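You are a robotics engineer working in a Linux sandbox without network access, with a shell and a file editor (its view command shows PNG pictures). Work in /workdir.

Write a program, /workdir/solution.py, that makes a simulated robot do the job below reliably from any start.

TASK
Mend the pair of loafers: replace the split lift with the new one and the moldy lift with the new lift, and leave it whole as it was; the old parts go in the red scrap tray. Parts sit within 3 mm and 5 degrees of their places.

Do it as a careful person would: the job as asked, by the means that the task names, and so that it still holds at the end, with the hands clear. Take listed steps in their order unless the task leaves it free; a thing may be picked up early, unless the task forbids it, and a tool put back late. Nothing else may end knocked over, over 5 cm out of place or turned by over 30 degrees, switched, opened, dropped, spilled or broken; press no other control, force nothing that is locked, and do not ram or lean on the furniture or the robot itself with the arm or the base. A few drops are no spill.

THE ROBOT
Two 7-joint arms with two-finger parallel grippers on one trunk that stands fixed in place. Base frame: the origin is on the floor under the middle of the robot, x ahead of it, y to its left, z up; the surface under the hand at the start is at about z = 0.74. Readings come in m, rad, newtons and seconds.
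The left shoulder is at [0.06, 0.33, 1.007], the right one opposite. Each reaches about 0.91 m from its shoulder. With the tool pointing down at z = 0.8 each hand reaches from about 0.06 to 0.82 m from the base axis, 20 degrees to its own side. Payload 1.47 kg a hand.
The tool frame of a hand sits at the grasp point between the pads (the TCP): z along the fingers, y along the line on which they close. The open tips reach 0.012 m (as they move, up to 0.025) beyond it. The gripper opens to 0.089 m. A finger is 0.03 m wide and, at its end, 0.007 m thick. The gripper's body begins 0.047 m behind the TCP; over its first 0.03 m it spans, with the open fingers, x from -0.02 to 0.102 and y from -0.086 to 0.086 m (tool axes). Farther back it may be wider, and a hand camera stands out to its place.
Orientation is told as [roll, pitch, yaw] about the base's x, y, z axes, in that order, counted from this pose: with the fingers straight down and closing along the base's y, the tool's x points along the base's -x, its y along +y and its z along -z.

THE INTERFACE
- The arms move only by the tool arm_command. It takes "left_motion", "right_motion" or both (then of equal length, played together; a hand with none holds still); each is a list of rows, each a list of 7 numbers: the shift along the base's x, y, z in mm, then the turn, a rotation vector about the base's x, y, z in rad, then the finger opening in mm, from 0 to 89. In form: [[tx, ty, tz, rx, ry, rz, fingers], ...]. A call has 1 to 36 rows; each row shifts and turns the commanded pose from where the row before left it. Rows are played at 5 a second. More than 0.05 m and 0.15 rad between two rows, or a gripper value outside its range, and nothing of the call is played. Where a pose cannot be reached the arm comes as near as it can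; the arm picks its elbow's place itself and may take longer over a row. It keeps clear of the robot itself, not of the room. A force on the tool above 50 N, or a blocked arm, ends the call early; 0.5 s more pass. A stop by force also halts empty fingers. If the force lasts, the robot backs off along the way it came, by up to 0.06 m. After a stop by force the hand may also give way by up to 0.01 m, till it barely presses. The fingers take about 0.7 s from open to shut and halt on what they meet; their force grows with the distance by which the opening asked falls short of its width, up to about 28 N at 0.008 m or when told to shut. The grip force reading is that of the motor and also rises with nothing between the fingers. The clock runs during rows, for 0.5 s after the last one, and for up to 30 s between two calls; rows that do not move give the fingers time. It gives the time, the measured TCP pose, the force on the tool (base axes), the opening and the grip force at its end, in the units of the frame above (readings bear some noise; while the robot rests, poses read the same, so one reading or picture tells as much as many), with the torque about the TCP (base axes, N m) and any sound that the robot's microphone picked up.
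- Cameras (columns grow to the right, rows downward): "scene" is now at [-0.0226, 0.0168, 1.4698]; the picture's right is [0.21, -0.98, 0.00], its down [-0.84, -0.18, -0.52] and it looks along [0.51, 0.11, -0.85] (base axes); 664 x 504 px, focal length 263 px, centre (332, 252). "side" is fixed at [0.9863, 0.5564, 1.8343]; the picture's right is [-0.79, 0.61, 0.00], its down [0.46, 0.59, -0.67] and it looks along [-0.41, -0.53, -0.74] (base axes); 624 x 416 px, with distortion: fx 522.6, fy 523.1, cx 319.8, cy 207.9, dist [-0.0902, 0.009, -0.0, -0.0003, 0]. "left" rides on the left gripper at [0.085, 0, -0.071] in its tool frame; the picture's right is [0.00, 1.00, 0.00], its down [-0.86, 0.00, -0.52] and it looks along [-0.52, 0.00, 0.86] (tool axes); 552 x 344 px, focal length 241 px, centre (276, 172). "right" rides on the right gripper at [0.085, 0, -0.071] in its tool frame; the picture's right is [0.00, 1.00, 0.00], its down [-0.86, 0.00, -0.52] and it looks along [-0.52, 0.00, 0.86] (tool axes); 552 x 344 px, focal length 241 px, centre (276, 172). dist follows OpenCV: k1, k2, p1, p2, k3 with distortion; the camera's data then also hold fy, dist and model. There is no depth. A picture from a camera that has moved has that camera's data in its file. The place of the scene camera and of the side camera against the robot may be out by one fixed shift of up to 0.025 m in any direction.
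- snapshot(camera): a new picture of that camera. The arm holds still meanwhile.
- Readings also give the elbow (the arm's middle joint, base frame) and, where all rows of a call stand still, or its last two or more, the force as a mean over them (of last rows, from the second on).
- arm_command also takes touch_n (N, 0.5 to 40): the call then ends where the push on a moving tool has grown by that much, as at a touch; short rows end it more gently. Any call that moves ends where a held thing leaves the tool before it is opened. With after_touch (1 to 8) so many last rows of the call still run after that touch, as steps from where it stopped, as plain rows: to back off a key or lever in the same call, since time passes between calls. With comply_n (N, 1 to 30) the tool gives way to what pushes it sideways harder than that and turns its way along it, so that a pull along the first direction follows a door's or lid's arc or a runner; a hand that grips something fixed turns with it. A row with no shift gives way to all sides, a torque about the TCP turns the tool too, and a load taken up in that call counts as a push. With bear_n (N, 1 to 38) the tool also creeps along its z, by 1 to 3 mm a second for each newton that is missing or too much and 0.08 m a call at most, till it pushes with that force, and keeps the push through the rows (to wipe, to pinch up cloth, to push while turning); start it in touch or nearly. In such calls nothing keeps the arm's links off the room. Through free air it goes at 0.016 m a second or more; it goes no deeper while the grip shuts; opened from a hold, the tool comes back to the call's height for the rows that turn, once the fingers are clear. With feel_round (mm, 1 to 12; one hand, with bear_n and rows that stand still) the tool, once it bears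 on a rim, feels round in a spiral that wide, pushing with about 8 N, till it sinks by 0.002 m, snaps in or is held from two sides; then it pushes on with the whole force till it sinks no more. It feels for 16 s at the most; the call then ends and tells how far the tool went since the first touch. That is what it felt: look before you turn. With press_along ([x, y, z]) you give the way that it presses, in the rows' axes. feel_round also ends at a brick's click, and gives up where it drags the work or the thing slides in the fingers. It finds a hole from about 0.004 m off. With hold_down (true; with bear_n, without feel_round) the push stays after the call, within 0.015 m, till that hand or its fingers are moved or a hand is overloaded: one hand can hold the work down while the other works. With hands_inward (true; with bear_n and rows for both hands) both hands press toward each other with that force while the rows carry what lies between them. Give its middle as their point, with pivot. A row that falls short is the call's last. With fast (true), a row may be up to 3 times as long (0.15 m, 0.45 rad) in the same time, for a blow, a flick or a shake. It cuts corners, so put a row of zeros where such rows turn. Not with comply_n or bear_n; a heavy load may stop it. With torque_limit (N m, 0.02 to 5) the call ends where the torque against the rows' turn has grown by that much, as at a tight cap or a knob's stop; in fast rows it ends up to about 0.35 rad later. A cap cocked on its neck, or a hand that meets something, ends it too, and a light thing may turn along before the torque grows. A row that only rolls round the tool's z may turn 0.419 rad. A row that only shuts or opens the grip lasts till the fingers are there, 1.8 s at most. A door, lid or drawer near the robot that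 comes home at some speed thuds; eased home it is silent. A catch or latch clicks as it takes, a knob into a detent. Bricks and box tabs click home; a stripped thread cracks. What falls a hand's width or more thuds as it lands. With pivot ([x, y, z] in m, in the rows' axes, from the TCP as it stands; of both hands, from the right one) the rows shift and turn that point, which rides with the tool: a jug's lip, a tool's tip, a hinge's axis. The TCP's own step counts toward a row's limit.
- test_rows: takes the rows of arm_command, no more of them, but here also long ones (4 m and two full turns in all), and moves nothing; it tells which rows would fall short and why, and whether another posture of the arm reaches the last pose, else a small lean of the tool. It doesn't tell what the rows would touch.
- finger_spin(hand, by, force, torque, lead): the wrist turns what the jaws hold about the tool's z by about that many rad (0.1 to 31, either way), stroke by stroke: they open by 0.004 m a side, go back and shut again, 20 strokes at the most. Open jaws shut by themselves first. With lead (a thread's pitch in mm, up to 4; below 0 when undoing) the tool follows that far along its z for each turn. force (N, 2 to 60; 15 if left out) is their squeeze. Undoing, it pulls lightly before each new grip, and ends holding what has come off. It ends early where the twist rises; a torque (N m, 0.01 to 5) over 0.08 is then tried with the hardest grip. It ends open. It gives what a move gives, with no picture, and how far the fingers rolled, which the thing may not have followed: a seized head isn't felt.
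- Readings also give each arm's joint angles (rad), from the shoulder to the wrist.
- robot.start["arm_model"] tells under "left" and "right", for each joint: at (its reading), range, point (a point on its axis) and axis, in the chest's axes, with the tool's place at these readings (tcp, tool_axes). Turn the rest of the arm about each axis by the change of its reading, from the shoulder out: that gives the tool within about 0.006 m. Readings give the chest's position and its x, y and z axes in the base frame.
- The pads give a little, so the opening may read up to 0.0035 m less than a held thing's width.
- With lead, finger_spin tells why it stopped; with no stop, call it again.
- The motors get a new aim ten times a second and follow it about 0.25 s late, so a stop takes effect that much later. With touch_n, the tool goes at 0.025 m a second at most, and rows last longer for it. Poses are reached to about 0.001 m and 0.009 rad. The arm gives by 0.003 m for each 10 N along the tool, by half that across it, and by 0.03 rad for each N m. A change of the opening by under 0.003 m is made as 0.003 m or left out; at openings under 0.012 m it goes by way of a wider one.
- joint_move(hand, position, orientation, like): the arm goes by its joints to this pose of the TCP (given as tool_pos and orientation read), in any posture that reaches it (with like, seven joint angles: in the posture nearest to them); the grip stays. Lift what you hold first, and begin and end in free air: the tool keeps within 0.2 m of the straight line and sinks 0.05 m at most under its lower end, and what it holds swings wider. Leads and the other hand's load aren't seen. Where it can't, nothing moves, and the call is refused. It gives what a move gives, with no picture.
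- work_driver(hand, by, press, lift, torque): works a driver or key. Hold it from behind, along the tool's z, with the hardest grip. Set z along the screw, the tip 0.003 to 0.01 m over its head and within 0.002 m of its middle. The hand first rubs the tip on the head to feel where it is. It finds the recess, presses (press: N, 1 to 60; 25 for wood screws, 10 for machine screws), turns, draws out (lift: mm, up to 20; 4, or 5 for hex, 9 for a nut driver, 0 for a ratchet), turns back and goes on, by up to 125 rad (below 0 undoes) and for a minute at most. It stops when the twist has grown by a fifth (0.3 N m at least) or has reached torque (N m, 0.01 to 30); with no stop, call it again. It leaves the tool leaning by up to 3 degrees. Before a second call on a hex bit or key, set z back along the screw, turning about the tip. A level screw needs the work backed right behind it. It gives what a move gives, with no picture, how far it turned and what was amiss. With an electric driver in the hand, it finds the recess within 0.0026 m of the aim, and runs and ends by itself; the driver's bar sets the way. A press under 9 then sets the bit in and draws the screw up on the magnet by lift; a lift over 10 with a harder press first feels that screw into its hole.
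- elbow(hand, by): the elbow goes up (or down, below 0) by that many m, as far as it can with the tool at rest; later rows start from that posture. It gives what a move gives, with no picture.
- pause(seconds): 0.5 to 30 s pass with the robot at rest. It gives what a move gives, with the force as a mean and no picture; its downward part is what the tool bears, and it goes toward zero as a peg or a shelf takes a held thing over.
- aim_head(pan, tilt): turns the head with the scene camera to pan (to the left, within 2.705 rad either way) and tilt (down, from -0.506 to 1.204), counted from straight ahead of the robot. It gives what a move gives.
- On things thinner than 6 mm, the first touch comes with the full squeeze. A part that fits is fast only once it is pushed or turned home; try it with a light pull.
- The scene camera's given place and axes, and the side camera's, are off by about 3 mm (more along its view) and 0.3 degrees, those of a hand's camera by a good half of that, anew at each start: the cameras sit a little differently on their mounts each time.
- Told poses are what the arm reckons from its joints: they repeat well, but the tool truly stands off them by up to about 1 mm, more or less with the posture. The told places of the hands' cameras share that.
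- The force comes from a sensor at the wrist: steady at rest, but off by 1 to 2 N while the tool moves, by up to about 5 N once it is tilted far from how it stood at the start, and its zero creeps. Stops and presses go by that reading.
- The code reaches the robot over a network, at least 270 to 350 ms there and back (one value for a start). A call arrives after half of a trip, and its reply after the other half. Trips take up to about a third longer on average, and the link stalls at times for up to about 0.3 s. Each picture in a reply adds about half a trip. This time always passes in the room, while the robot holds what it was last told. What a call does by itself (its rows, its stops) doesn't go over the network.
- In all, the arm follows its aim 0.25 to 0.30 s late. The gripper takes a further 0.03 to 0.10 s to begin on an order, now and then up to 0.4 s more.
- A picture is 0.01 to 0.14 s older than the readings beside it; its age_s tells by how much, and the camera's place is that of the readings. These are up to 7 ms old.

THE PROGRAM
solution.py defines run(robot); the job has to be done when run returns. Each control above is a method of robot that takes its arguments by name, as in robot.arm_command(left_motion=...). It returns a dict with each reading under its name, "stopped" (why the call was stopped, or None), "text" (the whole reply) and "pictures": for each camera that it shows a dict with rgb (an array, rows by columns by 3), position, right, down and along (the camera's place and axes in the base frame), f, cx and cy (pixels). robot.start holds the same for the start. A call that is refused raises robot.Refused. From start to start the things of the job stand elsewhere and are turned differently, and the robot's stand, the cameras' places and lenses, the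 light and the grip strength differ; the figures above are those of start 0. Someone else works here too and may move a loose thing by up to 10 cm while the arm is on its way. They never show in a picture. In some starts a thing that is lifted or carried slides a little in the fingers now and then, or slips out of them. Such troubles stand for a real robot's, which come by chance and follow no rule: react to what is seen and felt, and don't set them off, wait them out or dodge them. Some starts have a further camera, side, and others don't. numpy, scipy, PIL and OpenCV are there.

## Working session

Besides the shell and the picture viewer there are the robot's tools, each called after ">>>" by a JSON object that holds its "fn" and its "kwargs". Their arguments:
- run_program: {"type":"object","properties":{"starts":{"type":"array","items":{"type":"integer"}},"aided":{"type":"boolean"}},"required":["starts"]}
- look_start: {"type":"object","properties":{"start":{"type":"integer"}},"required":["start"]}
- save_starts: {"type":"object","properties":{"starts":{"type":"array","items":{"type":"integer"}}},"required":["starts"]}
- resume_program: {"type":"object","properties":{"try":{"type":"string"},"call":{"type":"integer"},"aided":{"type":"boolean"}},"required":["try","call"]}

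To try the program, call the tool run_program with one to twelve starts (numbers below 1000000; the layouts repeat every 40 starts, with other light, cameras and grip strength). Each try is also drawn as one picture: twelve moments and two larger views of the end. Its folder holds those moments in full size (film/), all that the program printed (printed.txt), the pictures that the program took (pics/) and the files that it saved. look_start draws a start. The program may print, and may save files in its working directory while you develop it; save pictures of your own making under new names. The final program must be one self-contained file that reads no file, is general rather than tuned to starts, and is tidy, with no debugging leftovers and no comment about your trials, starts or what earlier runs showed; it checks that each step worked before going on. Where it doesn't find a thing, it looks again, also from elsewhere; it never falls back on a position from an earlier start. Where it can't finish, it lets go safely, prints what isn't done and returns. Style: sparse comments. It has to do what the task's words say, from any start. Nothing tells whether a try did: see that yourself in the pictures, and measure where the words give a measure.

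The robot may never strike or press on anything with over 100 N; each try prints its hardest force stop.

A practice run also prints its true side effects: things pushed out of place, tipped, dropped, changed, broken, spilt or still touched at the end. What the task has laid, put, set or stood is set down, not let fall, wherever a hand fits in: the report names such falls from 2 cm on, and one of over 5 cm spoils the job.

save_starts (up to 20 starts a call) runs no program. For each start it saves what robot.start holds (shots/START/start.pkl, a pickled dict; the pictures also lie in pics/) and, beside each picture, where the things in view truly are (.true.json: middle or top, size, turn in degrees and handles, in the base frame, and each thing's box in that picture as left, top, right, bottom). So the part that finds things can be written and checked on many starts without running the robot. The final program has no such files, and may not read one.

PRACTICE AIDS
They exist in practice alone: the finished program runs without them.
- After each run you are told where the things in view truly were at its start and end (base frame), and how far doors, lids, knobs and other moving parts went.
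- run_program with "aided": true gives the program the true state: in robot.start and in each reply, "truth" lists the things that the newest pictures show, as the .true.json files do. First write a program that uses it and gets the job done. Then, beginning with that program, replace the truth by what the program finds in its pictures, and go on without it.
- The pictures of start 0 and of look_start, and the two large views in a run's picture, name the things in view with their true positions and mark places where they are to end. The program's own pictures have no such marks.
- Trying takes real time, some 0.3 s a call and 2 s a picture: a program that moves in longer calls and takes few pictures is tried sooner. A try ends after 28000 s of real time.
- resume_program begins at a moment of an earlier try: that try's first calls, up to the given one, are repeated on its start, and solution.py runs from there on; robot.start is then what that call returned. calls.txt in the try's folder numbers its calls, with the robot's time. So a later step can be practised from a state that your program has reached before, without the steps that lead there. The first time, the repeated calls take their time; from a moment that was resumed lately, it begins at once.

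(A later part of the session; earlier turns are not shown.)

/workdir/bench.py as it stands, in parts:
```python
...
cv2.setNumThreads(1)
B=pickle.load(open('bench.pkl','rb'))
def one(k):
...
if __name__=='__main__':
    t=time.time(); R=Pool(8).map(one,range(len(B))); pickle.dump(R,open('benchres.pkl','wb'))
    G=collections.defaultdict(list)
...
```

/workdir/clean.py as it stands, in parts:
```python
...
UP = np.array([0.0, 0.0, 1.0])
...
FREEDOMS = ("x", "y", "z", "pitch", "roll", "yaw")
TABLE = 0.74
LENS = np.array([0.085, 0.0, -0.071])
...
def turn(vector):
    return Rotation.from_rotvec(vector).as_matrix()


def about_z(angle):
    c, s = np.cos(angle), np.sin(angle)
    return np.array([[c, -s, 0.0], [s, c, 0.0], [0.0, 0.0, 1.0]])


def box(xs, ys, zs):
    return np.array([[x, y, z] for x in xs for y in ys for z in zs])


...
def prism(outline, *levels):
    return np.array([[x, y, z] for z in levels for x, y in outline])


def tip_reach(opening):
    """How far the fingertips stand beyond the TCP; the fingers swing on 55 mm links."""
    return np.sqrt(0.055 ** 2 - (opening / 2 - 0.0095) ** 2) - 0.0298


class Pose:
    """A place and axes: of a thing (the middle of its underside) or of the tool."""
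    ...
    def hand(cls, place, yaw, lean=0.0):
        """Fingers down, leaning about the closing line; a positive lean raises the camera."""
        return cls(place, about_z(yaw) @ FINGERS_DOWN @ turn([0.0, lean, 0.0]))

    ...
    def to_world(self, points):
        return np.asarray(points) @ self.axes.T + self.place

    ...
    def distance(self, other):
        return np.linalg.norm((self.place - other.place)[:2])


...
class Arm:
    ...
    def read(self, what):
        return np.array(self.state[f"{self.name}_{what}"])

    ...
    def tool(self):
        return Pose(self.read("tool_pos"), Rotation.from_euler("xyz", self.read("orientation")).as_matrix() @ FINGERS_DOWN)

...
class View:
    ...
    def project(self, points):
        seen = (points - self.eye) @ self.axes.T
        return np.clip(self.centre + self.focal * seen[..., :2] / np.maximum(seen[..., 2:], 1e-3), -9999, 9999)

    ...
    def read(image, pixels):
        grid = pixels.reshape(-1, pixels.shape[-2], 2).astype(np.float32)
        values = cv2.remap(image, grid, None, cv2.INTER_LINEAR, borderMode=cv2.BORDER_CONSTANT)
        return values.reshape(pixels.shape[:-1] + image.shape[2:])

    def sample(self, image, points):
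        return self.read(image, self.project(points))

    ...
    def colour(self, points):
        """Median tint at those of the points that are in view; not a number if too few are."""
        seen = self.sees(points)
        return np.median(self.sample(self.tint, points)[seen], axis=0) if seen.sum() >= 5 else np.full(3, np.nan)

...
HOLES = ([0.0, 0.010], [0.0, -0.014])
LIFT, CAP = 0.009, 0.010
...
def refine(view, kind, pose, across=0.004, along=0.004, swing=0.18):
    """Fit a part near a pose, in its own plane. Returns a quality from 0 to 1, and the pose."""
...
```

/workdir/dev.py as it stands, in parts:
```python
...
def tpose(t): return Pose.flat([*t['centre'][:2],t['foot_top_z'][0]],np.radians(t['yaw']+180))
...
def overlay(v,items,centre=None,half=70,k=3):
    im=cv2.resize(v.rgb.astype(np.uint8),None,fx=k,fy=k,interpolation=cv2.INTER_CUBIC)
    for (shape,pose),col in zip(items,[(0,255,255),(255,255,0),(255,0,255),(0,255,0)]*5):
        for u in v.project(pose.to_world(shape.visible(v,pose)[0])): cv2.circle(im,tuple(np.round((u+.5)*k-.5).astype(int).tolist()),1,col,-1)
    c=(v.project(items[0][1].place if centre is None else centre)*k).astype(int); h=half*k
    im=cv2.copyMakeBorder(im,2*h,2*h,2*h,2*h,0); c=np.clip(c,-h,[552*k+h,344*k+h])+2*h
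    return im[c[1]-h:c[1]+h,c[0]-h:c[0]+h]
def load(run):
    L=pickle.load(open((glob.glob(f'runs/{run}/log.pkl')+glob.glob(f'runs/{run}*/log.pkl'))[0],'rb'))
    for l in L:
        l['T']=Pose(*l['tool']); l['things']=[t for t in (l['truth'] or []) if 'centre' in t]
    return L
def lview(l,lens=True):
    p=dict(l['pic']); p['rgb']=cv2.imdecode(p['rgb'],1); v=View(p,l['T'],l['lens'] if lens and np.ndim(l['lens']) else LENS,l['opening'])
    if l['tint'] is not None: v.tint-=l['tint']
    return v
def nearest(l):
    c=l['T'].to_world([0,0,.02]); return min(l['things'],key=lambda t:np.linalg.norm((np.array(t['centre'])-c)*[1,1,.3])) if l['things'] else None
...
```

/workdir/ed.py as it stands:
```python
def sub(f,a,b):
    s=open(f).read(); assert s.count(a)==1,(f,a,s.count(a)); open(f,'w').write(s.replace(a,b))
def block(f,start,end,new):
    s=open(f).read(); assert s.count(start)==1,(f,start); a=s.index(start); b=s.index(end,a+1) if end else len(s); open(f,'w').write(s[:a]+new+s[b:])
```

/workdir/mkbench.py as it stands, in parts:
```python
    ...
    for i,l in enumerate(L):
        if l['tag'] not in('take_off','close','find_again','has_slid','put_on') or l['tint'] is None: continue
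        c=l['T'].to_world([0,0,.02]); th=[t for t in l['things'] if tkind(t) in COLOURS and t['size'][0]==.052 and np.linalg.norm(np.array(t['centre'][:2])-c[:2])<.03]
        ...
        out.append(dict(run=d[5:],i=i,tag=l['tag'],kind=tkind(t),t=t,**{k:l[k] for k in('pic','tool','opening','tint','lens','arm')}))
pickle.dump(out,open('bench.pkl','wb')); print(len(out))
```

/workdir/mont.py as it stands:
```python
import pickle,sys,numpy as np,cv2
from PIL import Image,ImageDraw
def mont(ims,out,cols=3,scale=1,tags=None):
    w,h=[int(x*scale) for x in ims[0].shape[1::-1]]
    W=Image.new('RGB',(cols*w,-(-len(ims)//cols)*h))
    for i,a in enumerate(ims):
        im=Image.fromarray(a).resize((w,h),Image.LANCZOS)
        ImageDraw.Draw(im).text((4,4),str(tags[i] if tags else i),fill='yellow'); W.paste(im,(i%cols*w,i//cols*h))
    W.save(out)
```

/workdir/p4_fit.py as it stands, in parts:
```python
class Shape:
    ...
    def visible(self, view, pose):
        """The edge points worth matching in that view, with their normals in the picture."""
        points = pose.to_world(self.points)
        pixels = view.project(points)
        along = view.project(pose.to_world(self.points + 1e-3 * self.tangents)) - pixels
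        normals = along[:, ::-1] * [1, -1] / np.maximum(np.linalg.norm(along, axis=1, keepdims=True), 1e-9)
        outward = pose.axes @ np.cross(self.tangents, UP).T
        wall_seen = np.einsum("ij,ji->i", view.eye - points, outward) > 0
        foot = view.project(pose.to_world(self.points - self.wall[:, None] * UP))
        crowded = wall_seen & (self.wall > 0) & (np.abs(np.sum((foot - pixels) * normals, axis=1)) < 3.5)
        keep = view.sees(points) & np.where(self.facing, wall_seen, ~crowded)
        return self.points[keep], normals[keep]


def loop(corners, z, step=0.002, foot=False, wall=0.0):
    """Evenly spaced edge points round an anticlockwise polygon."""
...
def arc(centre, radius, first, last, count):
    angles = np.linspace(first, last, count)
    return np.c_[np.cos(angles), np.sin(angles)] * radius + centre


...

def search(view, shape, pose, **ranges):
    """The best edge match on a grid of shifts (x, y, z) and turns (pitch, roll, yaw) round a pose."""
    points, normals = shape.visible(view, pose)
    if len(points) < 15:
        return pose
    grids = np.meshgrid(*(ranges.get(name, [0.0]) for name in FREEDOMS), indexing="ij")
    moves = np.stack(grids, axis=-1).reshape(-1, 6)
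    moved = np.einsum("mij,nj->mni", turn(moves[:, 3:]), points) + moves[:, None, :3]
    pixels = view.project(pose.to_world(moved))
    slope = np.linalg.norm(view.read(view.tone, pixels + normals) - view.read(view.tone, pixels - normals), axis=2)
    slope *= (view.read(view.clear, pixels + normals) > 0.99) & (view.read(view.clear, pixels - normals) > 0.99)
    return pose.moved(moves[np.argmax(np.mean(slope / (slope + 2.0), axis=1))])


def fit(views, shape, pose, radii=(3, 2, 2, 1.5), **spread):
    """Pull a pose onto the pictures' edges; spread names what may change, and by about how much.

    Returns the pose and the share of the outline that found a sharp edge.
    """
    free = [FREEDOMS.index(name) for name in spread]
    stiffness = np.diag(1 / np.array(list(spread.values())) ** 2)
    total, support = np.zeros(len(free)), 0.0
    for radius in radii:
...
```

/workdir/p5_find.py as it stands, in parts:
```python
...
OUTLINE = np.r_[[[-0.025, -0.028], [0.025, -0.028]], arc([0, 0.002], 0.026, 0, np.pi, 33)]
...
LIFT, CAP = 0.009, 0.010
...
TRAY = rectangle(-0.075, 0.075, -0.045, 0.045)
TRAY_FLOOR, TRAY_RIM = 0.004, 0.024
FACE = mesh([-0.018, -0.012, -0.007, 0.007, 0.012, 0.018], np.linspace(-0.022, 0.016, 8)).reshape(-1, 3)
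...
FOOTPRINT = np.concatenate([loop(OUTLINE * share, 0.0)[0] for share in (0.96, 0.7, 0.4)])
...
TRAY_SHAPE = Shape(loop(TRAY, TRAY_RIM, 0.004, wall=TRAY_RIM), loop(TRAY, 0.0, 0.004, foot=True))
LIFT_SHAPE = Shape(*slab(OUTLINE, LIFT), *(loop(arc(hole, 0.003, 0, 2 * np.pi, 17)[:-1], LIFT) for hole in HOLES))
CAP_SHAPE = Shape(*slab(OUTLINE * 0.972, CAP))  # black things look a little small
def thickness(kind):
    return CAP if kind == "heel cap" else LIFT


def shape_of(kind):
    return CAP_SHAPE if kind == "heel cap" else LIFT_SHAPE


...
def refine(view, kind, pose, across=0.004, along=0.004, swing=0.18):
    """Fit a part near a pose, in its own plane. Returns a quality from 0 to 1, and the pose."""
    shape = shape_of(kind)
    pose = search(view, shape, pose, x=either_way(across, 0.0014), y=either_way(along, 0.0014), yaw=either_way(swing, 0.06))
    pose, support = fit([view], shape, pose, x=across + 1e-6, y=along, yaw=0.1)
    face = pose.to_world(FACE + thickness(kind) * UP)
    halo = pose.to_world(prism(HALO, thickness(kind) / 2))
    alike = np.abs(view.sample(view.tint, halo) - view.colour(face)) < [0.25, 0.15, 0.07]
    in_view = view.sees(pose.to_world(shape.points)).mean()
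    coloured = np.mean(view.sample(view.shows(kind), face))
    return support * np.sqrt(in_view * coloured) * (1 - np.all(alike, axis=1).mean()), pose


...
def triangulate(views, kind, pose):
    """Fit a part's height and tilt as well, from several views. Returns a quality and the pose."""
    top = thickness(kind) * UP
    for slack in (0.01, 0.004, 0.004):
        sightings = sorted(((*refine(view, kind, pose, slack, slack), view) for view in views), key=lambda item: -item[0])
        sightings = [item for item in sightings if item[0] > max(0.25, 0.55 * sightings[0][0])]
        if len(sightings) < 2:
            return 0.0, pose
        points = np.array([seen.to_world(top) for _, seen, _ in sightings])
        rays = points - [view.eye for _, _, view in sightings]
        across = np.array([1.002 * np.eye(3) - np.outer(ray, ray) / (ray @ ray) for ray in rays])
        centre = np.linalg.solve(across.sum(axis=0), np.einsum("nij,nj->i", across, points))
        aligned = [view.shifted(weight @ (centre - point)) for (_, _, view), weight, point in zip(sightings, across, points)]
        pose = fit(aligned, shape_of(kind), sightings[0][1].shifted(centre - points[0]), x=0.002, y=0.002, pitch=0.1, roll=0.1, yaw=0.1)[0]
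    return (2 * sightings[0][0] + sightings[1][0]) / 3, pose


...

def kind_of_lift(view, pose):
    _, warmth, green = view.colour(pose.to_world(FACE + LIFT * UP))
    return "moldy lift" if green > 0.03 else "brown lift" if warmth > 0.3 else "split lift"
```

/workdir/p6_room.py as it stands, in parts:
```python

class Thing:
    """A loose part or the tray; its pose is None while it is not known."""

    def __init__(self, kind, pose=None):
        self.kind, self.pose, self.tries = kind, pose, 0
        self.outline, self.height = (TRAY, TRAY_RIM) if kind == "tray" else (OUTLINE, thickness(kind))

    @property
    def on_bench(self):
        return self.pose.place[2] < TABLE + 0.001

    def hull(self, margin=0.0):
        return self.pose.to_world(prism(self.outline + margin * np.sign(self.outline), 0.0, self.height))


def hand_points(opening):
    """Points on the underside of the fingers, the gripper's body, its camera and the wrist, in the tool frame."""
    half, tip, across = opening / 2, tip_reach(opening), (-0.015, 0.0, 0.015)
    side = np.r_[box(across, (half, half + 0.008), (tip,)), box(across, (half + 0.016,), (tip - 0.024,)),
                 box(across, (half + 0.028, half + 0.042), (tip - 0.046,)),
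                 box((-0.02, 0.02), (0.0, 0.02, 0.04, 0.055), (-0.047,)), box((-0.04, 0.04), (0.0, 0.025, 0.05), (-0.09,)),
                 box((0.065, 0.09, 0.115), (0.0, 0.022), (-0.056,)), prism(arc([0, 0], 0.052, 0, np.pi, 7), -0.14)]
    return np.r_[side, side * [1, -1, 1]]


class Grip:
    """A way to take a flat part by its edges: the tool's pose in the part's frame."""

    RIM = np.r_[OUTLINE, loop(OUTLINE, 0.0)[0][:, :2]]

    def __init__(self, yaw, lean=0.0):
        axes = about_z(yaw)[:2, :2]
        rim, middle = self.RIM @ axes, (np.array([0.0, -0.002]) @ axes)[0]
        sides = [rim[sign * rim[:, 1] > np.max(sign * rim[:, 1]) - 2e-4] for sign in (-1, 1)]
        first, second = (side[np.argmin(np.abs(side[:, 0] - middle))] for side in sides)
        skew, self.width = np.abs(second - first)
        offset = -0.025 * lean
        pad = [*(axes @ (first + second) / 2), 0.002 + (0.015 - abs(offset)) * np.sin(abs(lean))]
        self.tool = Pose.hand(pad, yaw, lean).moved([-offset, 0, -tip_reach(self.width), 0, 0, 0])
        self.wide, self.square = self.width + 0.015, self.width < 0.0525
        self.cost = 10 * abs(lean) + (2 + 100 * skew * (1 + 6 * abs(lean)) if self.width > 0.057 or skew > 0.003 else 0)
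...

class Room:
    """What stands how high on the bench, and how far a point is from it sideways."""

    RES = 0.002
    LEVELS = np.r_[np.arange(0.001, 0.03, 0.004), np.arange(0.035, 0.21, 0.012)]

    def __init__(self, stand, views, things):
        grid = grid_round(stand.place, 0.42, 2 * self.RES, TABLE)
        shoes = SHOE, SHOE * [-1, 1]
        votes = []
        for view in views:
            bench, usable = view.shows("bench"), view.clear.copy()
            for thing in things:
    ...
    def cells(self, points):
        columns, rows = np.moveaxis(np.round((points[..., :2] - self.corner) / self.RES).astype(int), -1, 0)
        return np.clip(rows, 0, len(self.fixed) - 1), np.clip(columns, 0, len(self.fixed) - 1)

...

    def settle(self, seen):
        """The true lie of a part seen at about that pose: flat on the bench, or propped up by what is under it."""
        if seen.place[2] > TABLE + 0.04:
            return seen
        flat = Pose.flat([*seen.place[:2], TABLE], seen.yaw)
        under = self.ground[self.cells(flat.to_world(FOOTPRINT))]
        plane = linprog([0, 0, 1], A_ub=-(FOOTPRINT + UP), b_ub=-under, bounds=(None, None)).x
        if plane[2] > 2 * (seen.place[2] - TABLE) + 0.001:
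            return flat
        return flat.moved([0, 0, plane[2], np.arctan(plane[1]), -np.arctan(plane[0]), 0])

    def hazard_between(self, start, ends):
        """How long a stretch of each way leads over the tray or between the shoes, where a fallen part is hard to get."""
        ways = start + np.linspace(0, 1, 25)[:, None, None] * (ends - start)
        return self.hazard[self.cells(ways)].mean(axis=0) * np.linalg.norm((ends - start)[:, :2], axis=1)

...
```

```bash
cd /workdir && cp -r . /tmp/bak_$(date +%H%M) 2>/dev/null --exclude=runs; mkdir -p bak/018 && cp p[0-9]_*.py bak/018/ && python - <<'E'
from ed import *
block('p4_fit.py','def search(view','def fit(views','''def search(view, shape, pose, colour=None, **ranges):
    """The best edge match on a grid of shifts (x, y, z) and turns (pitch, roll, yaw) round a pose.

    With a colour, edges that have it on their inner side alone count for more.
    """
    points, normals = shape.visible(view, pose)
    if len(points) < 15:
        return pose
    grids = np.meshgrid(*(ranges.get(name, [0.0]) for name in FREEDOMS), indexing="ij")
    moves = np.stack(grids, axis=-1).reshape(-1, 6)
    moved = np.einsum("mij,nj->mni", turn(moves[:, 3:]), points) + moves[:, None, :3]
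    pixels = view.project(pose.to_world(moved))
    slope = np.linalg.norm(view.read(view.tone, pixels + normals) - view.read(view.tone, pixels - normals), axis=2)
    score = slope / (slope + 2.0)
    if colour is not None and np.isfinite(colour).all():
        alike = np.exp(-np.sum(((view.tint - colour) / KS) ** 2, axis=2)).astype(np.float32)
        score += KW * (view.read(alike, pixels + KD * normals) - view.read(alike, pixels - KD * normals))
    score *= (view.read(view.clear, pixels + normals) > 0.99) & (view.read(view.clear, pixels - normals) > 0.99)
    return pose.moved(moves[np.argmax(np.mean(score, axis=1))])


''')
sub('p5_find.py','loop(arc(hole, 0.003, 0, 2 * np.pi, 17)[:-1], LIFT)','loop(arc(hole, 0.003, 2 * np.pi, 0, 17)[:-1], LIFT)')
sub('p5_find.py','''    shape = shape_of(kind)
    pose = search(view, shape, pose, x=''','''    shape, colour = shape_of(kind), view.colour(pose.to_world(FACE + thickness(kind) * UP))
    pose = search(view, shape, pose, colour, x=''')
E
sed -n '/^def search/,/^def fit/p' p4_fit.py | tail -5; sed -i 's/^B=pickle.load/import os; KS,KW,KD=eval(os.environ.get("K","[1.,.25,.1],1,2")); import dev; dev.KS,dev.KW,dev.KD=KS,KW,KD\nB=pickle.load/' bench.py; for K in "[1.,.25,.1],1,2" "[1.,.25,.1],.5,2" "[1.5,.35,.15],1,2.5"; do echo $K; K=$K OMP_NUM_THREADS=1 python bench.py; done
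```

```text
    score *= (view.read(view.clear, pixels + normals) > 0.99) & (view.read(view.clear, pixels - normals) > 0.99)
    return pose.moved(moves[np.argmax(np.mean(score, axis=1))])


def fit(views, shape, pose, radii=(3, 2, 2, 1.5), **spread):
[1.,.25,.1],1,2
('brown', 'close', 'heel') 183 bad 6 p95 1.16 q min 0.25 p5 0.41 med 0.65
('brown', 'take_off', 'heel') 183 bad 4 p95 0.37 q min 0.43 p5 0.46 med 0.74
('heel ', 'close', 'heel') 186 bad 22 p95 4.15 q min 0.27 p5 0.31 med 0.45
('heel ', 'take_off', 'heel') 186 bad 12 p95 1.94 q min 0.41 p5 0.44 med 0.59
('moldy', 'take_off', 'heel') 75 bad 3 p95 0.05 q min 0.42 p5 0.48 med 0.59
('new l', 'find_again', 'bench') 270 bad 1 p95 0.09 q min 0.46 p5 0.55 med 0.78
('split', 'close', 'heel') 105 bad 1 p95 0.11 q min 0.35 p5 0.37 med 0.52
total 49 of 3189 37
[1.,.25,.1],.5,2
('brown', 'close', 'heel') 183 bad 5 p95 0.91 q min 0.25 p5 0.41 med 0.65
('brown', 'take_off', 'heel') 183 bad 1 p95 0.16 q min 0.43 p5 0.46 med 0.74
('heel ', 'close', 'heel') 186 bad 8 p95 0.88 q min 0.31 p5 0.34 med 0.45
('heel ', 'take_off', 'heel') 186 bad 6 p95 0.29 q min 0.41 p5 0.44 med 0.59
('moldy', 'take_off', 'heel') 75 bad 3 p95 0.05 q min 0.42 p5 0.48 med 0.59
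('split', 'close', 'bench') 6 bad 3 p95 7.31 q min 0.16 p5 0.18 med 0.31
total 26 of 3189 35
[1.5,.35,.15],1,2.5
('brown', 'close', 'heel') 183 bad 4 p95 0.15 q min 0.36 p5 0.41 med 0.65
('brown', 'take_off', 'heel') 183 bad 2 p95 0.14 q min 0.43 p5 0.49 med 0.74
('heel ', 'close', 'heel') 186 bad 17 p95 3.97 q min 0.27 p5 0.32 med 0.45
('heel ', 'take_off', 'heel') 186 bad 3 p95 0.23 q min 0.41 p5 0.44 med 0.59
('moldy', 'take_off', 'heel') 75 bad 3 p95 0.04 q min 0.42 p5 0.48 med 0.59
('split', 'close', 'heel') 105 bad 4 p95 0.14 q min 0.34 p5 0.37 med 0.52
total 33 of 3189 36
```

```bash
cd /workdir && cat > showbad.py <<'E'
from dev import *
import dev,os
from PIL import Image
dev.KS,dev.KW,dev.KD=eval(os.environ.get("K","[1.5,.35,.15],1,2.5"))
B=pickle.load(open('bench.pkl','rb')); R=pickle.load(open('benchres.pkl','rb')); ims=[]
for k,(b,r) in enumerate(zip(B,R)):
    if max(x[1] for x in r[2])>.0015 and len(ims)<15:
        b['T']=Pose(*b['tool']); v=lview(b); rng=np.random.default_rng(k); tp=tpose(b['t']); q0,ref=refine(v,b['kind'],tp,.003,.003,0.0); ps=[]
        for n in range(3):
            if b['tag'] in('close','has_slid'): ps.append(refine(v,b['kind'],ref.moved([0,rng.uniform(-.006,.006),0,0,0,rng.uniform(-.03,.03)]),0.,.012,.06))
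            else: ps.append(refine(v,b['kind'],ref.moved([*rng.uniform(-.006,.006,2),0,0,0,rng.uniform(-.03,.03)]),.008,.008,0.06))
        q,p=max(ps,key=lambda x:x[1].distance(ref)); v.rgb=255*(v.rgb/255)**.55; sh=shape_of(b['kind'])
        im=overlay(v,[(sh,ref),(sh,p)],half=68,k=2).copy(); cv2.putText(im,f"{b['run']} {b['i']} {q0:.2f} {q:.2f} {1000*p.distance(ref):.1f}",(2,12),0,.42,(255,255,255),1); ims.append(im)
while len(ims)%5: ims.append(0*ims[0])
Image.fromarray(np.vstack([np.hstack(ims[k:k+5]) for k in range(0,len(ims),5)])).save('v/a.png')
E
python showbad.py
```

```text
(no output)
```

View /workdir/v/a.png

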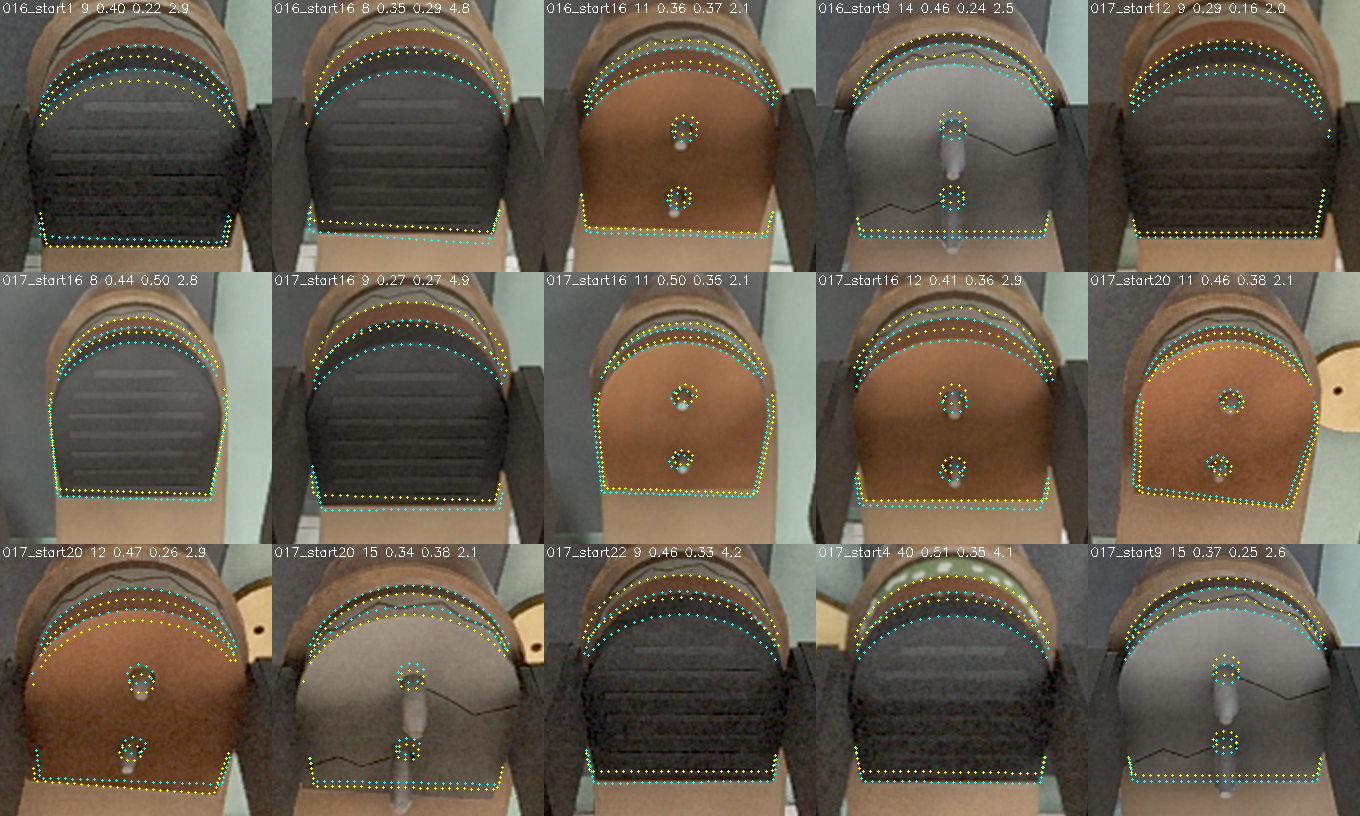

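```bash
cd /workdir && python - <<'E'
from ed import *
sub('p4_fit.py','"""The edge points worth matching in that view, with their normals in the picture."""','"""The edge points worth matching in that view, their inward normals in the picture, and which are on the skyline."""')
sub('p4_fit.py','return self.points[keep], normals[keep]','return self.points[keep], normals[keep], ~(wall_seen & (self.wall > 0))[keep]')
sub('p4_fit.py','    points, normals = shape.visible(view, pose)\n    if len(points) < 15','    points, normals, skyline = shape.visible(view, pose)\n    if len(points) < 15')
sub('p4_fit.py','            points, normals = shape.visible(view, pose)','            points, normals, _ = shape.visible(view, pose)')
sub('p4_fit.py','score += KW * (view.read(alike, pixels + KD * normals) - view.read(alike, pixels - KD * normals))','score += KW * (view.read(alike, pixels + KD * normals) + np.where(skyline, -1, 1) * view.read(alike, pixels - KD * normals))')
E
for K in "[1.5,.35,.15],1,2.5" "[1.5,.35,.15],.5,2.5" "[2.5,.3,.12],.7,2"; do echo $K; K=$K OMP_NUM_THREADS=1 python bench.py; done
```

```text
[1.5,.35,.15],1,2.5
('brown', 'close', 'heel') 183 bad 2 p95 0.13 q min 0.37 p5 0.41 med 0.65
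('brown', 'take_off', 'heel') 183 bad 6 p95 0.15 q min 0.34 p5 0.40 med 0.74
('heel ', 'close', 'heel') 186 bad 1 p95 0.16 q min 0.27 p5 0.32 med 0.45
('moldy', 'take_off', 'heel') 75 bad 3 p95 0.04 q min 0.42 p5 0.48 med 0.59
('new l', 'close', 'bench') 219 bad 1 p95 0.15 q min 0.21 p5 0.47 med 0.67
('new l', 'find_again', 'bench') 270 bad 3 p95 0.15 q min 0.44 p5 0.51 med 0.78
('split', 'close', 'heel') 105 bad 6 p95 1.93 q min 0.34 p5 0.37 med 0.52
total 22 of 3189 43
[1.5,.35,.15],.5,2.5
('brown', 'take_off', 'heel') 183 bad 4 p95 0.20 q min 0.40 p5 0.49 med 0.74
('heel ', 'close', 'heel') 186 bad 4 p95 0.17 q min 0.28 p5 0.33 med 0.45
('heel ', 'take_off', 'heel') 186 bad 2 p95 0.27 q min 0.41 p5 0.45 med 0.59
('moldy', 'take_off', 'heel') 75 bad 3 p95 0.04 q min 0.42 p5 0.48 med 0.59
('new l', 'find_again', 'bench') 270 bad 3 p95 0.13 q min 0.44 p5 0.54 med 0.78
('split', 'close', 'heel') 105 bad 1 p95 0.11 q min 0.34 p5 0.37 med 0.52
total 17 of 3189 42
[2.5,.3,.12],.7,2
('brown', 'close', 'heel') 183 bad 1 p95 0.13 q min 0.37 p5 0.41 med 0.65
('brown', 'take_off', 'heel') 183 bad 9 p95 0.37 q min 0.33 p5 0.39 med 0.74
('heel ', 'close', 'heel') 186 bad 2 p95 0.17 q min 0.27 p5 0.32 med 0.45
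('moldy', 'take_off', 'heel') 75 bad 3 p95 0.05 q min 0.42 p5 0.48 med 0.59
('new l', 'close', 'bench') 219 bad 1 p95 0.15 q min 0.36 p5 0.47 med 0.67
('new l', 'find_again', 'bench') 270 bad 3 p95 0.11 q min 0.44 p5 0.54 med 0.78
('split', 'close', 'heel') 105 bad 1 p95 0.12 q min 0.34 p5 0.37 med 0.52
total 20 of 3189 45
```

```bash
cd /workdir && cat > t.py <<'E'
from dev import *
B=pickle.load(open('bench.pkl','rb')); R=pickle.load(open('benchres.pkl','rb'))
for b,r in zip(B,R):
    if max(x[1] for x in r[2])>.0015: print(b['run'],b['i'],b['tag'],b['kind'],round(r[0],2),round(1000*r[1],1),[(round(float(q),2),round(1000*float(e),1)) for q,e in r[2]],(1000*(b['lens']-LENS)).round(1))
E
python t.py
```

```text
017_start12 9 close heel cap 0.29 3.6 [(0.28, 0.1), (0.29, 0.1), (0.28, 2.3)] [0. 0. 0.]
017_start20 11 take_off brown lift 0.4 1.7 [(0.36, 2.0), (0.37, 2.1), (0.38, 2.1)] [0. 0. 0.]
017_start20 12 close brown lift 0.47 2.6 [(0.48, 0.0), (0.26, 2.9), (0.46, 0.1)] [0. 0. 0.]
017_start20 22 find_again new lift 0.44 3.1 [(0.55, 2.1), (0.5, 2.4), (0.55, 2.1)] [0. 0. 0.]
017_start22 11 take_off brown lift 0.39 2.5 [(0.41, 0.1), (0.41, 0.1), (0.57, 4.4)] [0. 0. 0.]
017_start9 15 close split lift 0.37 0.2 [(0.25, 2.6), (0.37, 0.0), (0.37, 0.0)] [0.  0.4 0.5]
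018_start19 9 close heel cap 0.28 0.5 [(0.3, 0.0), (0.29, 0.1), (0.38, 3.4)] [0. 0. 0.]
018_start19 76 take_off moldy lift 0.42 3.4 [(0.59, 1.7), (0.59, 1.7), (0.59, 1.7)] [ 0.  -0.1 -6.4]
018_start2 11 take_off brown lift 0.33 3.3 [(0.34, 0.1), (0.54, 4.1), (0.53, 4.1)] [-0.   0.3  0.9]
018_start23 84 close new lift 0.81 1.9 [(0.81, 0.0), (0.79, 0.1), (0.53, 1.6)] [-0.   0.4  1. ]
018_start26 15 take_off brown lift 0.49 0.1 [(0.42, 4.1), (0.42, 4.1), (0.43, 4.1)] [-0.  -0.2  1. ]
```

```bash
cd /workdir && cat > t.py <<'E'
from dev import *
for run in ('018_start23','018_start24'):
    L=load(run); last=None
    for i,l in enumerate(L):
        for t in l['things']:
            if 'tray' in t['name'] and (last is None or np.linalg.norm(np.array(t['centre'])-last)>.003): print(run,i,l['tag'],round(l['t']),t['centre'],t['yaw']); last=np.array(t['centre'])
import dev; dev.KS,dev.KW,dev.KD=[2.,.33,.13],.7,2.2
res={0:[],1:[]}
for d in sorted(glob.glob('runs/01[78]_start*')):
    L=load(d[5:]); n=0
    for i,l in enumerate(L):
        t=nearest(l)
        if l['tag']=='find_again' and t and 'cap' in t['name'] and t['tilt'] in(0,180) and np.linalg.norm(np.array(t['centre'][:2])-l['T'].place[:2])<.04 and n<12:
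            n+=1; v=lview(l); p=tpose(t)
            if t['tilt']: p=p.moved([0,0,0,0,0,np.pi])
            q,p=refine(v,'heel cap',p)
            light=[[v.sample(v.tint,p.to_world(prism(arc(h,r,0,2*np.pi,12),CAP)))[:,0] for r in (.001,.0055)] for h in HOLES]
            res[t['tilt']==180].append((np.mean([np.median(b)-a.mean() for a,b in light]),q))
for k in res: a=np.array(res[k]); print(k,len(a),np.percentile(a[:,0],[0,5,50,95,100]).round(2),a[:,1].min())
E
python t.py
```

```text
018_start23 0 view_from 9 [0.477, -0.119, 0.752] -44.0
018_start23 23 recover 170 [0.474, -0.121, 0.752] -43.0
018_start23 144 close 1054 [0.477, -0.121, 0.762] -41.0
018_start23 145 park 1063 [0.385, -0.067, 0.816] -30.0
018_start23 146 find_again 1077 [0.386, -0.067, 0.752] -29.0
018_start23 149 park 1097 [0.387, -0.068, 0.831] -30.0
018_start23 150 find_again 1110 [0.387, -0.068, 0.752] -30.0
018_start23 153 park 1130 [0.387, -0.068, 0.831] -30.0
018_start23 154 find_again 1144 [0.388, -0.069, 0.752] -29.0
018_start23 156 close 1159 [0.389, -0.066, 0.752] -30.0
018_start23 157 park 1164 [0.388, -0.069, 0.831] -29.0
018_start23 158 find_again 1177 [0.388, -0.068, 0.752] -29.0
018_start23 161 park 1197 [0.387, -0.069, 0.831] -30.0
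018_start23 162 find_again 1211 [0.387, -0.068, 0.752] -30.0
018_start23 165 park 1231 [0.388, -0.068, 0.831] -29.0
018_start23 166 find_again 1245 [0.388, -0.068, 0.752] -30.0
018_start23 169 park 1265 [0.388, -0.068, 0.832] -29.0
018_start23 170 find_again 1278 [0.389, -0.068, 0.752] -29.0
018_start23 173 park 1298 [0.388, -0.069, 0.831] -29.0
018_start23 174 find_again 1312 [0.388, -0.069, 0.752] -29.0
018_start23 177 park 1332 [0.387, -0.069, 0.831] -30.0
018_start23 178 find_again 1345 [0.389, -0.068, 0.752] -30.0
018_start23 181 park 1365 [0.389, -0.068, 0.832] -29.0
018_start23 182 find_again 1378 [0.39, -0.069, 0.752] -29.0
018_start23 184 close 1394 [0.39, -0.066, 0.752] -30.0
018_start23 185 park 1398 [0.388, -0.069, 0.831] -30.0
018_start23 186 find_again 1412 [0.388, -0.069, 0.752] -30.0
018_start23 189 park 1432 [0.389, -0.068, 0.831] -29.0
018_start23 190 find_again 1446 [0.39, -0.068, 0.752] -29.0
018_start23 193 park 1465 [0.388, -0.069, 0.831] -30.0
018_start23 194 find_again 1479 [0.389, -0.069, 0.752] -30.0
018_start23 197 park 1499 [0.389, -0.069, 0.831] -29.0
018_start23 198 find_again 1513 [0.389, -0.069, 0.752] -29.0
018_start23 201 park 1533 [0.39, -0.07, 0.831] -29.0
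018_start23 202 find_again 1547 [0.389, -0.069, 0.752] -29.0
018_start23 205 park 1566 [0.389, -0.069, 0.831] -29.0
018_start23 206 find_again 1580 [0.389, -0.068, 0.752] -29.0
018_start23 209 park 1600 [0.39, -0.069, 0.831] -29.0
018_start23 210 find_again 1614 [0.39, -0.068, 0.752] -29.0
018_start23 213 park 1634 [0.389, -0.07, 0.831] -30.0
018_start23 214 find_again 1648 [0.389, -0.069, 0.752] -30.0
018_start23 217 park 1668 [0.39, -0.07, 0.831] -30.0
018_start23 218 find_again 1681 [0.39, -0.069, 0.752] -30.0
018_start23 221 park 1701 [0.391, -0.07, 0.831] -29.0
018_start24 0 view_from 9 [0.35, 0.12, 0.752] -180.0
0 90 [-0.02 -0.    0.04  0.07  0.12] 0.48612193416739646
1 30 [0.72 1.04 1.51 1.72 1.73] 0.5718967914581299
```

```bash
cd /workdir && grep -E "pic14[1-9]\]" runs/018_start23/trace.txt | cut -c1-250 | head -24; cat > t.py <<'E'
from dev import *
from PIL import Image
L=load('018_start23')
print([round(L[i]['opening'],4) for i in (144,148,152,156)])
Image.fromarray(np.hstack([lview(L[i]).rgb[:,80:-80].astype(np.uint8) for i in (143,144,148)])).save('v/a.png')
E
python t.py
```

```text
 survey() -> (.,.,.,.,.,.) (split lift@P(0.4432,-0.0984,0.7440;61.1),heel cap@P(0.4583,0.0171,0.7400;44.9),brown lift@P(0.4556,0.0999,0.7400;44.6),new lift@P(0.4823,-0.0307,0.7510;53.7))tray@P(0.4752,-0.1220,0.7400;137.0) [t1011 pic141]
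recover(HP(0.5459,-0.0632,0.8380;44.7)) -> None  [t1011 pic141]
 plan_grip((new lift@P(0.4823,-0.0307,0.7510;53.7)),HP(0.5459,-0.0632,0.8380;44.7)) -> (new lift@P(0.4823,-0.0307,0.7510;53.7),right,G(-90,-0.20))  [t1011 pic141]
  refine(new lift,P(0.4823,-0.0307,0.7510;53.7),0.0050,0.0050) -> (0.8668,P(0.4831,-0.0305,0.7510;53.0))  [t1036 pic142]
 find_again(new lift@P(0.4831,-0.0305,0.7510;53.0)) -> 0.0015  [t1036 pic142]
 lower(0.8082,5) -> -0.0002 [-0.7 -0.2 -0.4] [t1040 pic142]
  refine(new lift,P(0.4831,-0.0305,0.7510;53.0),0.0050,0.0050) -> (0.7937,P(0.4830,-0.0305,0.7510;53.1))  [t1040 pic143]
 find_again(new lift@P(0.4830,-0.0305,0.7510;53.1)) -> 0.0002  [t1040 pic143]
 lower(0.7782,5) -> -0.0005 [-0.7 -0.1 -0.6] [t1044 pic143]
  refine(new lift,P(0.4830,-0.0305,0.7510;53.1),0.0060,0.0060,0.9000) -> (0.6068,P(0.4839,-0.0332,0.7510;50.9))  [t1054 pic144]
 close(new lift@P(0.4830,-0.0305,0.7510;53.1),G(-90,-0.20)) -> True  [t1054 pic144]
pick_up((new lift@P(0.4830,-0.0305,0.7510;53.1)),HP(0.5459,-0.0632,0.8380;44.7)) -> None  [t1056 pic144]
 plan_place(.,.,.,0.0120,HP(0.5459,-0.0632,0.8380;44.7)) -> P(0.3777,0.0182,0.7400;59.7)  [t1056 pic144]
  lower(0.7664,3.5000) -> 0.0070 [-0.9 -0.7  0.9] [t1069 pic145]
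 set_down(P(0.3777,0.0182,0.7400;59.7),0.0120) -> True  [t1072 pic145]
park(HP(0.5459,-0.0632,0.8380;44.7)) -> None  [t1072 pic145]
 plan_grip((new lift@P(0.3777,0.0182,0.7400;59.7)),HP(0.5459,-0.0632,0.8380;44.7)) -> (new lift@P(0.3777,0.0182,0.7400;59.7),right,G(-90,0.00))  [t1072 pic145]
  refine(new lift,P(0.3777,0.0182,0.7400;59.7),0.0050,0.0050) -> (0.8607,P(0.3772,0.0200,0.7400;60.2))  [t1077 pic146]
 find_again(new lift@P(0.3772,0.0200,0.7400;60.2)) -> 0.0022  [t1077 pic146]
 lower(0.7947,5) -> 0.0002 [-0.7 -0.1 -0.6] [t1081 pic146]
  refine(new lift,P(0.3772,0.0200,0.7400;60.2),0.0050,0.0050) -> (0.8750,P(0.3765,0.0198,0.7400;60.4))  [t1081 pic147]
 find_again(new lift@P(0.3765,0.0198,0.7400;60.4)) -> 0.0009  [t1081 pic147]
 lower(0.7647,5) -> -0.0005 [-0.6 -0.3 -0.3] [t1085 pic147]
  refine(new lift,P(0.3765,0.0198,0.7400;60.4),0.0060,0.0060,0.9000) -> (0.7720,P(0.3773,0.0223,0.7400;60.0))  [t1092 pic148]
[0.0555, 0.0548, 0.0548, 0.0548]
```

View /workdir/v/a.png

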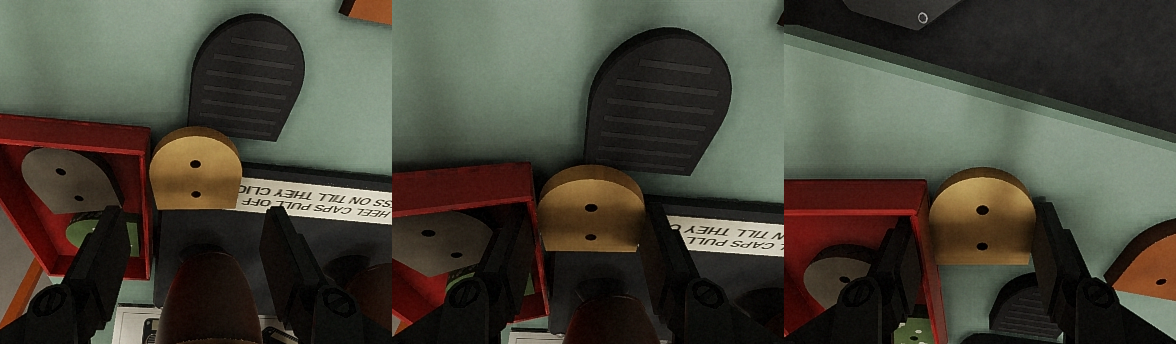

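```bash
cd /workdir
python - <<'E'
from ed import *
sub('p4_fit.py','''        alike = np.exp(-np.sum(((view.tint - colour) / KS) ** 2, axis=2)).astype(np.float32)
        score += KW * (view.read(alike, pixels + KD * normals) + np.where(skyline, -1, 1) * view.read(alike, pixels - KD * normals))''',
'''        alike = np.exp(-np.sum(((view.tint - colour) / np.float32([2.0, 0.33, 0.13])) ** 2, axis=2))
        inner, outer = (view.read(alike, pixels + way * normals) for way in (2.2, -2.2))
        score += 0.7 * (inner + np.where(skyline, -outer, outer))''')
sub('p4_fit.py','With a colour, edges that have it on their inner side alone count for more.','With a colour, that should also fill the shape and end at its skyline.')
sub('p5_find.py','''        if len(sightings) < 2:
            return 0.0, pose
''','''        if len(sightings) < 2:
            return (0.6 * sightings[0][0], sightings[0][1]) if sightings else (0.0, pose)
''')
sub('p5_find.py','''def kind_of_lift(''','''def shows_holes(view, pose):
    """Whether two dark pin holes show on top, as they do on a cap that lies on its tread."""
    middle, ring = (view.sample(view.tint, np.array([pose.to_world(prism(arc(hole, radius, 0, 2 * np.pi, 12), CAP)) for hole in HOLES]))
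                    for radius in (0.001, 0.0055))
    return np.median(ring[..., 0]) - np.mean(middle[..., 0]) > 0.35


def kind_of_lift(''')
block('p6_room.py','class Thing:','class Room:','''class Thing:
    """A loose part or the tray; its pose is None while it is not known."""

    def __init__(self, kind, pose=None, inverted=False):
        self.kind, self.pose, self.inverted = kind, pose, inverted
        self.tries = self.drags = 0
        self.outline, self.height = (TRAY, TRAY_RIM) if kind == "tray" else (OUTLINE, thickness(kind))

    @property
    def on_bench(self):
        return self.pose.place[2] < TABLE + 0.001

    @property
    def on_edge(self):
        return self.pose.axes[2, 1] > 0.98

    def hull(self, margin=0.0):
        return self.pose.to_world(prism(self.outline + margin * np.sign(self.outline), 0.0, self.height))


def hand_points(opening, shut_to=None):
    """Points on the underside of the fingers, the gripper, its camera and the wrist, in the tool frame."""
    half, tip, across = opening / 2, tip_reach(opening), (-0.015, 0.0, 0.015)
    side = np.r_[box(across, np.linspace((shut_to or opening) / 2, half + 0.008, 5), (tip,)),
                 box(across, (half + 0.016,), (tip - 0.024,)), box(across, (half + 0.028, half + 0.042), (tip - 0.046,)),
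                 box((-0.02, 0.02), (0.0, 0.02, 0.04, 0.055), (-0.047,)), box((-0.04, 0.04), (0.0, 0.025, 0.05), (-0.09,)),
                 box((0.065, 0.09, 0.115), (0.0, 0.022), (-0.056,)), prism(arc([0, 0], 0.052, 0, np.pi, 7), -0.14, -0.19),
                 prism(arc([0, 0], 0.12, 0, np.pi, 9), -0.25)]
    return np.r_[side, side * [1, -1, 1]]


class Grip:
    """A way to take a flat part by its edges: the tool's pose in the part's frame."""

    RIM = np.r_[OUTLINE, loop(OUTLINE, 0.0)[0][:, :2]]

    def __init__(self, yaw, lean=0.0, frame=AS_IS):
        axes = about_z(yaw)[:2, :2]
        rim, middle = self.RIM @ axes, (np.array([0.0, -0.002]) @ axes)[0]
        sides = [rim[sign * rim[:, 1] > np.max(sign * rim[:, 1]) - 2e-4] for sign in (-1, 1)]
        first, second = (side[np.argmin(np.abs(side[:, 0] - middle))] for side in sides)
        skew, self.width = np.abs(second - first)
        offset = -0.025 * lean
        pad = [*(axes @ (first + second) / 2), 0.002 + (0.015 - abs(offset)) * np.sin(abs(lean))]
        self.tool = frame @ Pose.hand(pad, yaw, lean).moved([-offset, 0, -tip_reach(self.width), 0, 0, 0])
        self.wide, self.square = self.width + 0.015, self.width < 0.0525
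        self.cost = 10 * abs(lean) + (2 + 100 * skew * (1 + 6 * abs(lean)) if self.width > 0.057 or skew > 0.003 else 0)
        self.points = self.tool.to_world(hand_points(self.wide, self.width))


''')
sub('p6_room.py','np.arange(0.035, 0.21, 0.012)]','np.arange(0.035, 0.22, 0.012), 0.28]')
block('p6_room.py','    def settle(self','    def hazard_between','''    def settle(self, seen):
        """The true lie of a part seen at about that pose: flat on the bench, or propped up; None if it cannot be there."""
        height = seen.place[2] - TABLE
        if height > 0.04:
            return seen
        flat = Pose.flat([*seen.place[:2], TABLE], seen.yaw)
        under = self.ground[self.cells(flat.to_world(FOOTPRINT))]
        plane = linprog([0, 0, 1], A_ub=-(FOOTPRINT + UP), b_ub=-under, bounds=(None, None)).x
        if np.mean(under > 0) < 0.3 and plane[2] > 2 * height + 0.001:
            return flat
        if np.median(under) > height + 0.008:
            return None
        return flat.moved([0, 0, plane[2], np.arctan(plane[1]), -np.arctan(plane[0]), 0])

''')
E
cat > t.py <<'E'
import numpy as np
for L in (.45,.6,1.0):
    off=-.025*L; print(L,off,.002+(.015-abs(off))*np.sin(L), 'corner ahead of contact', (-.015-off)*np.cos(L))
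E
python t.py
```

```text
0.45 -0.011250000000000001 0.0036311207529171126 corner ahead of contact -0.0033766766338225365
0.6 -0.015 0.002 corner ahead of contact 0.0
1.0 -0.025 -0.0064147098480789675 corner ahead of contact 0.005403023058681399
```

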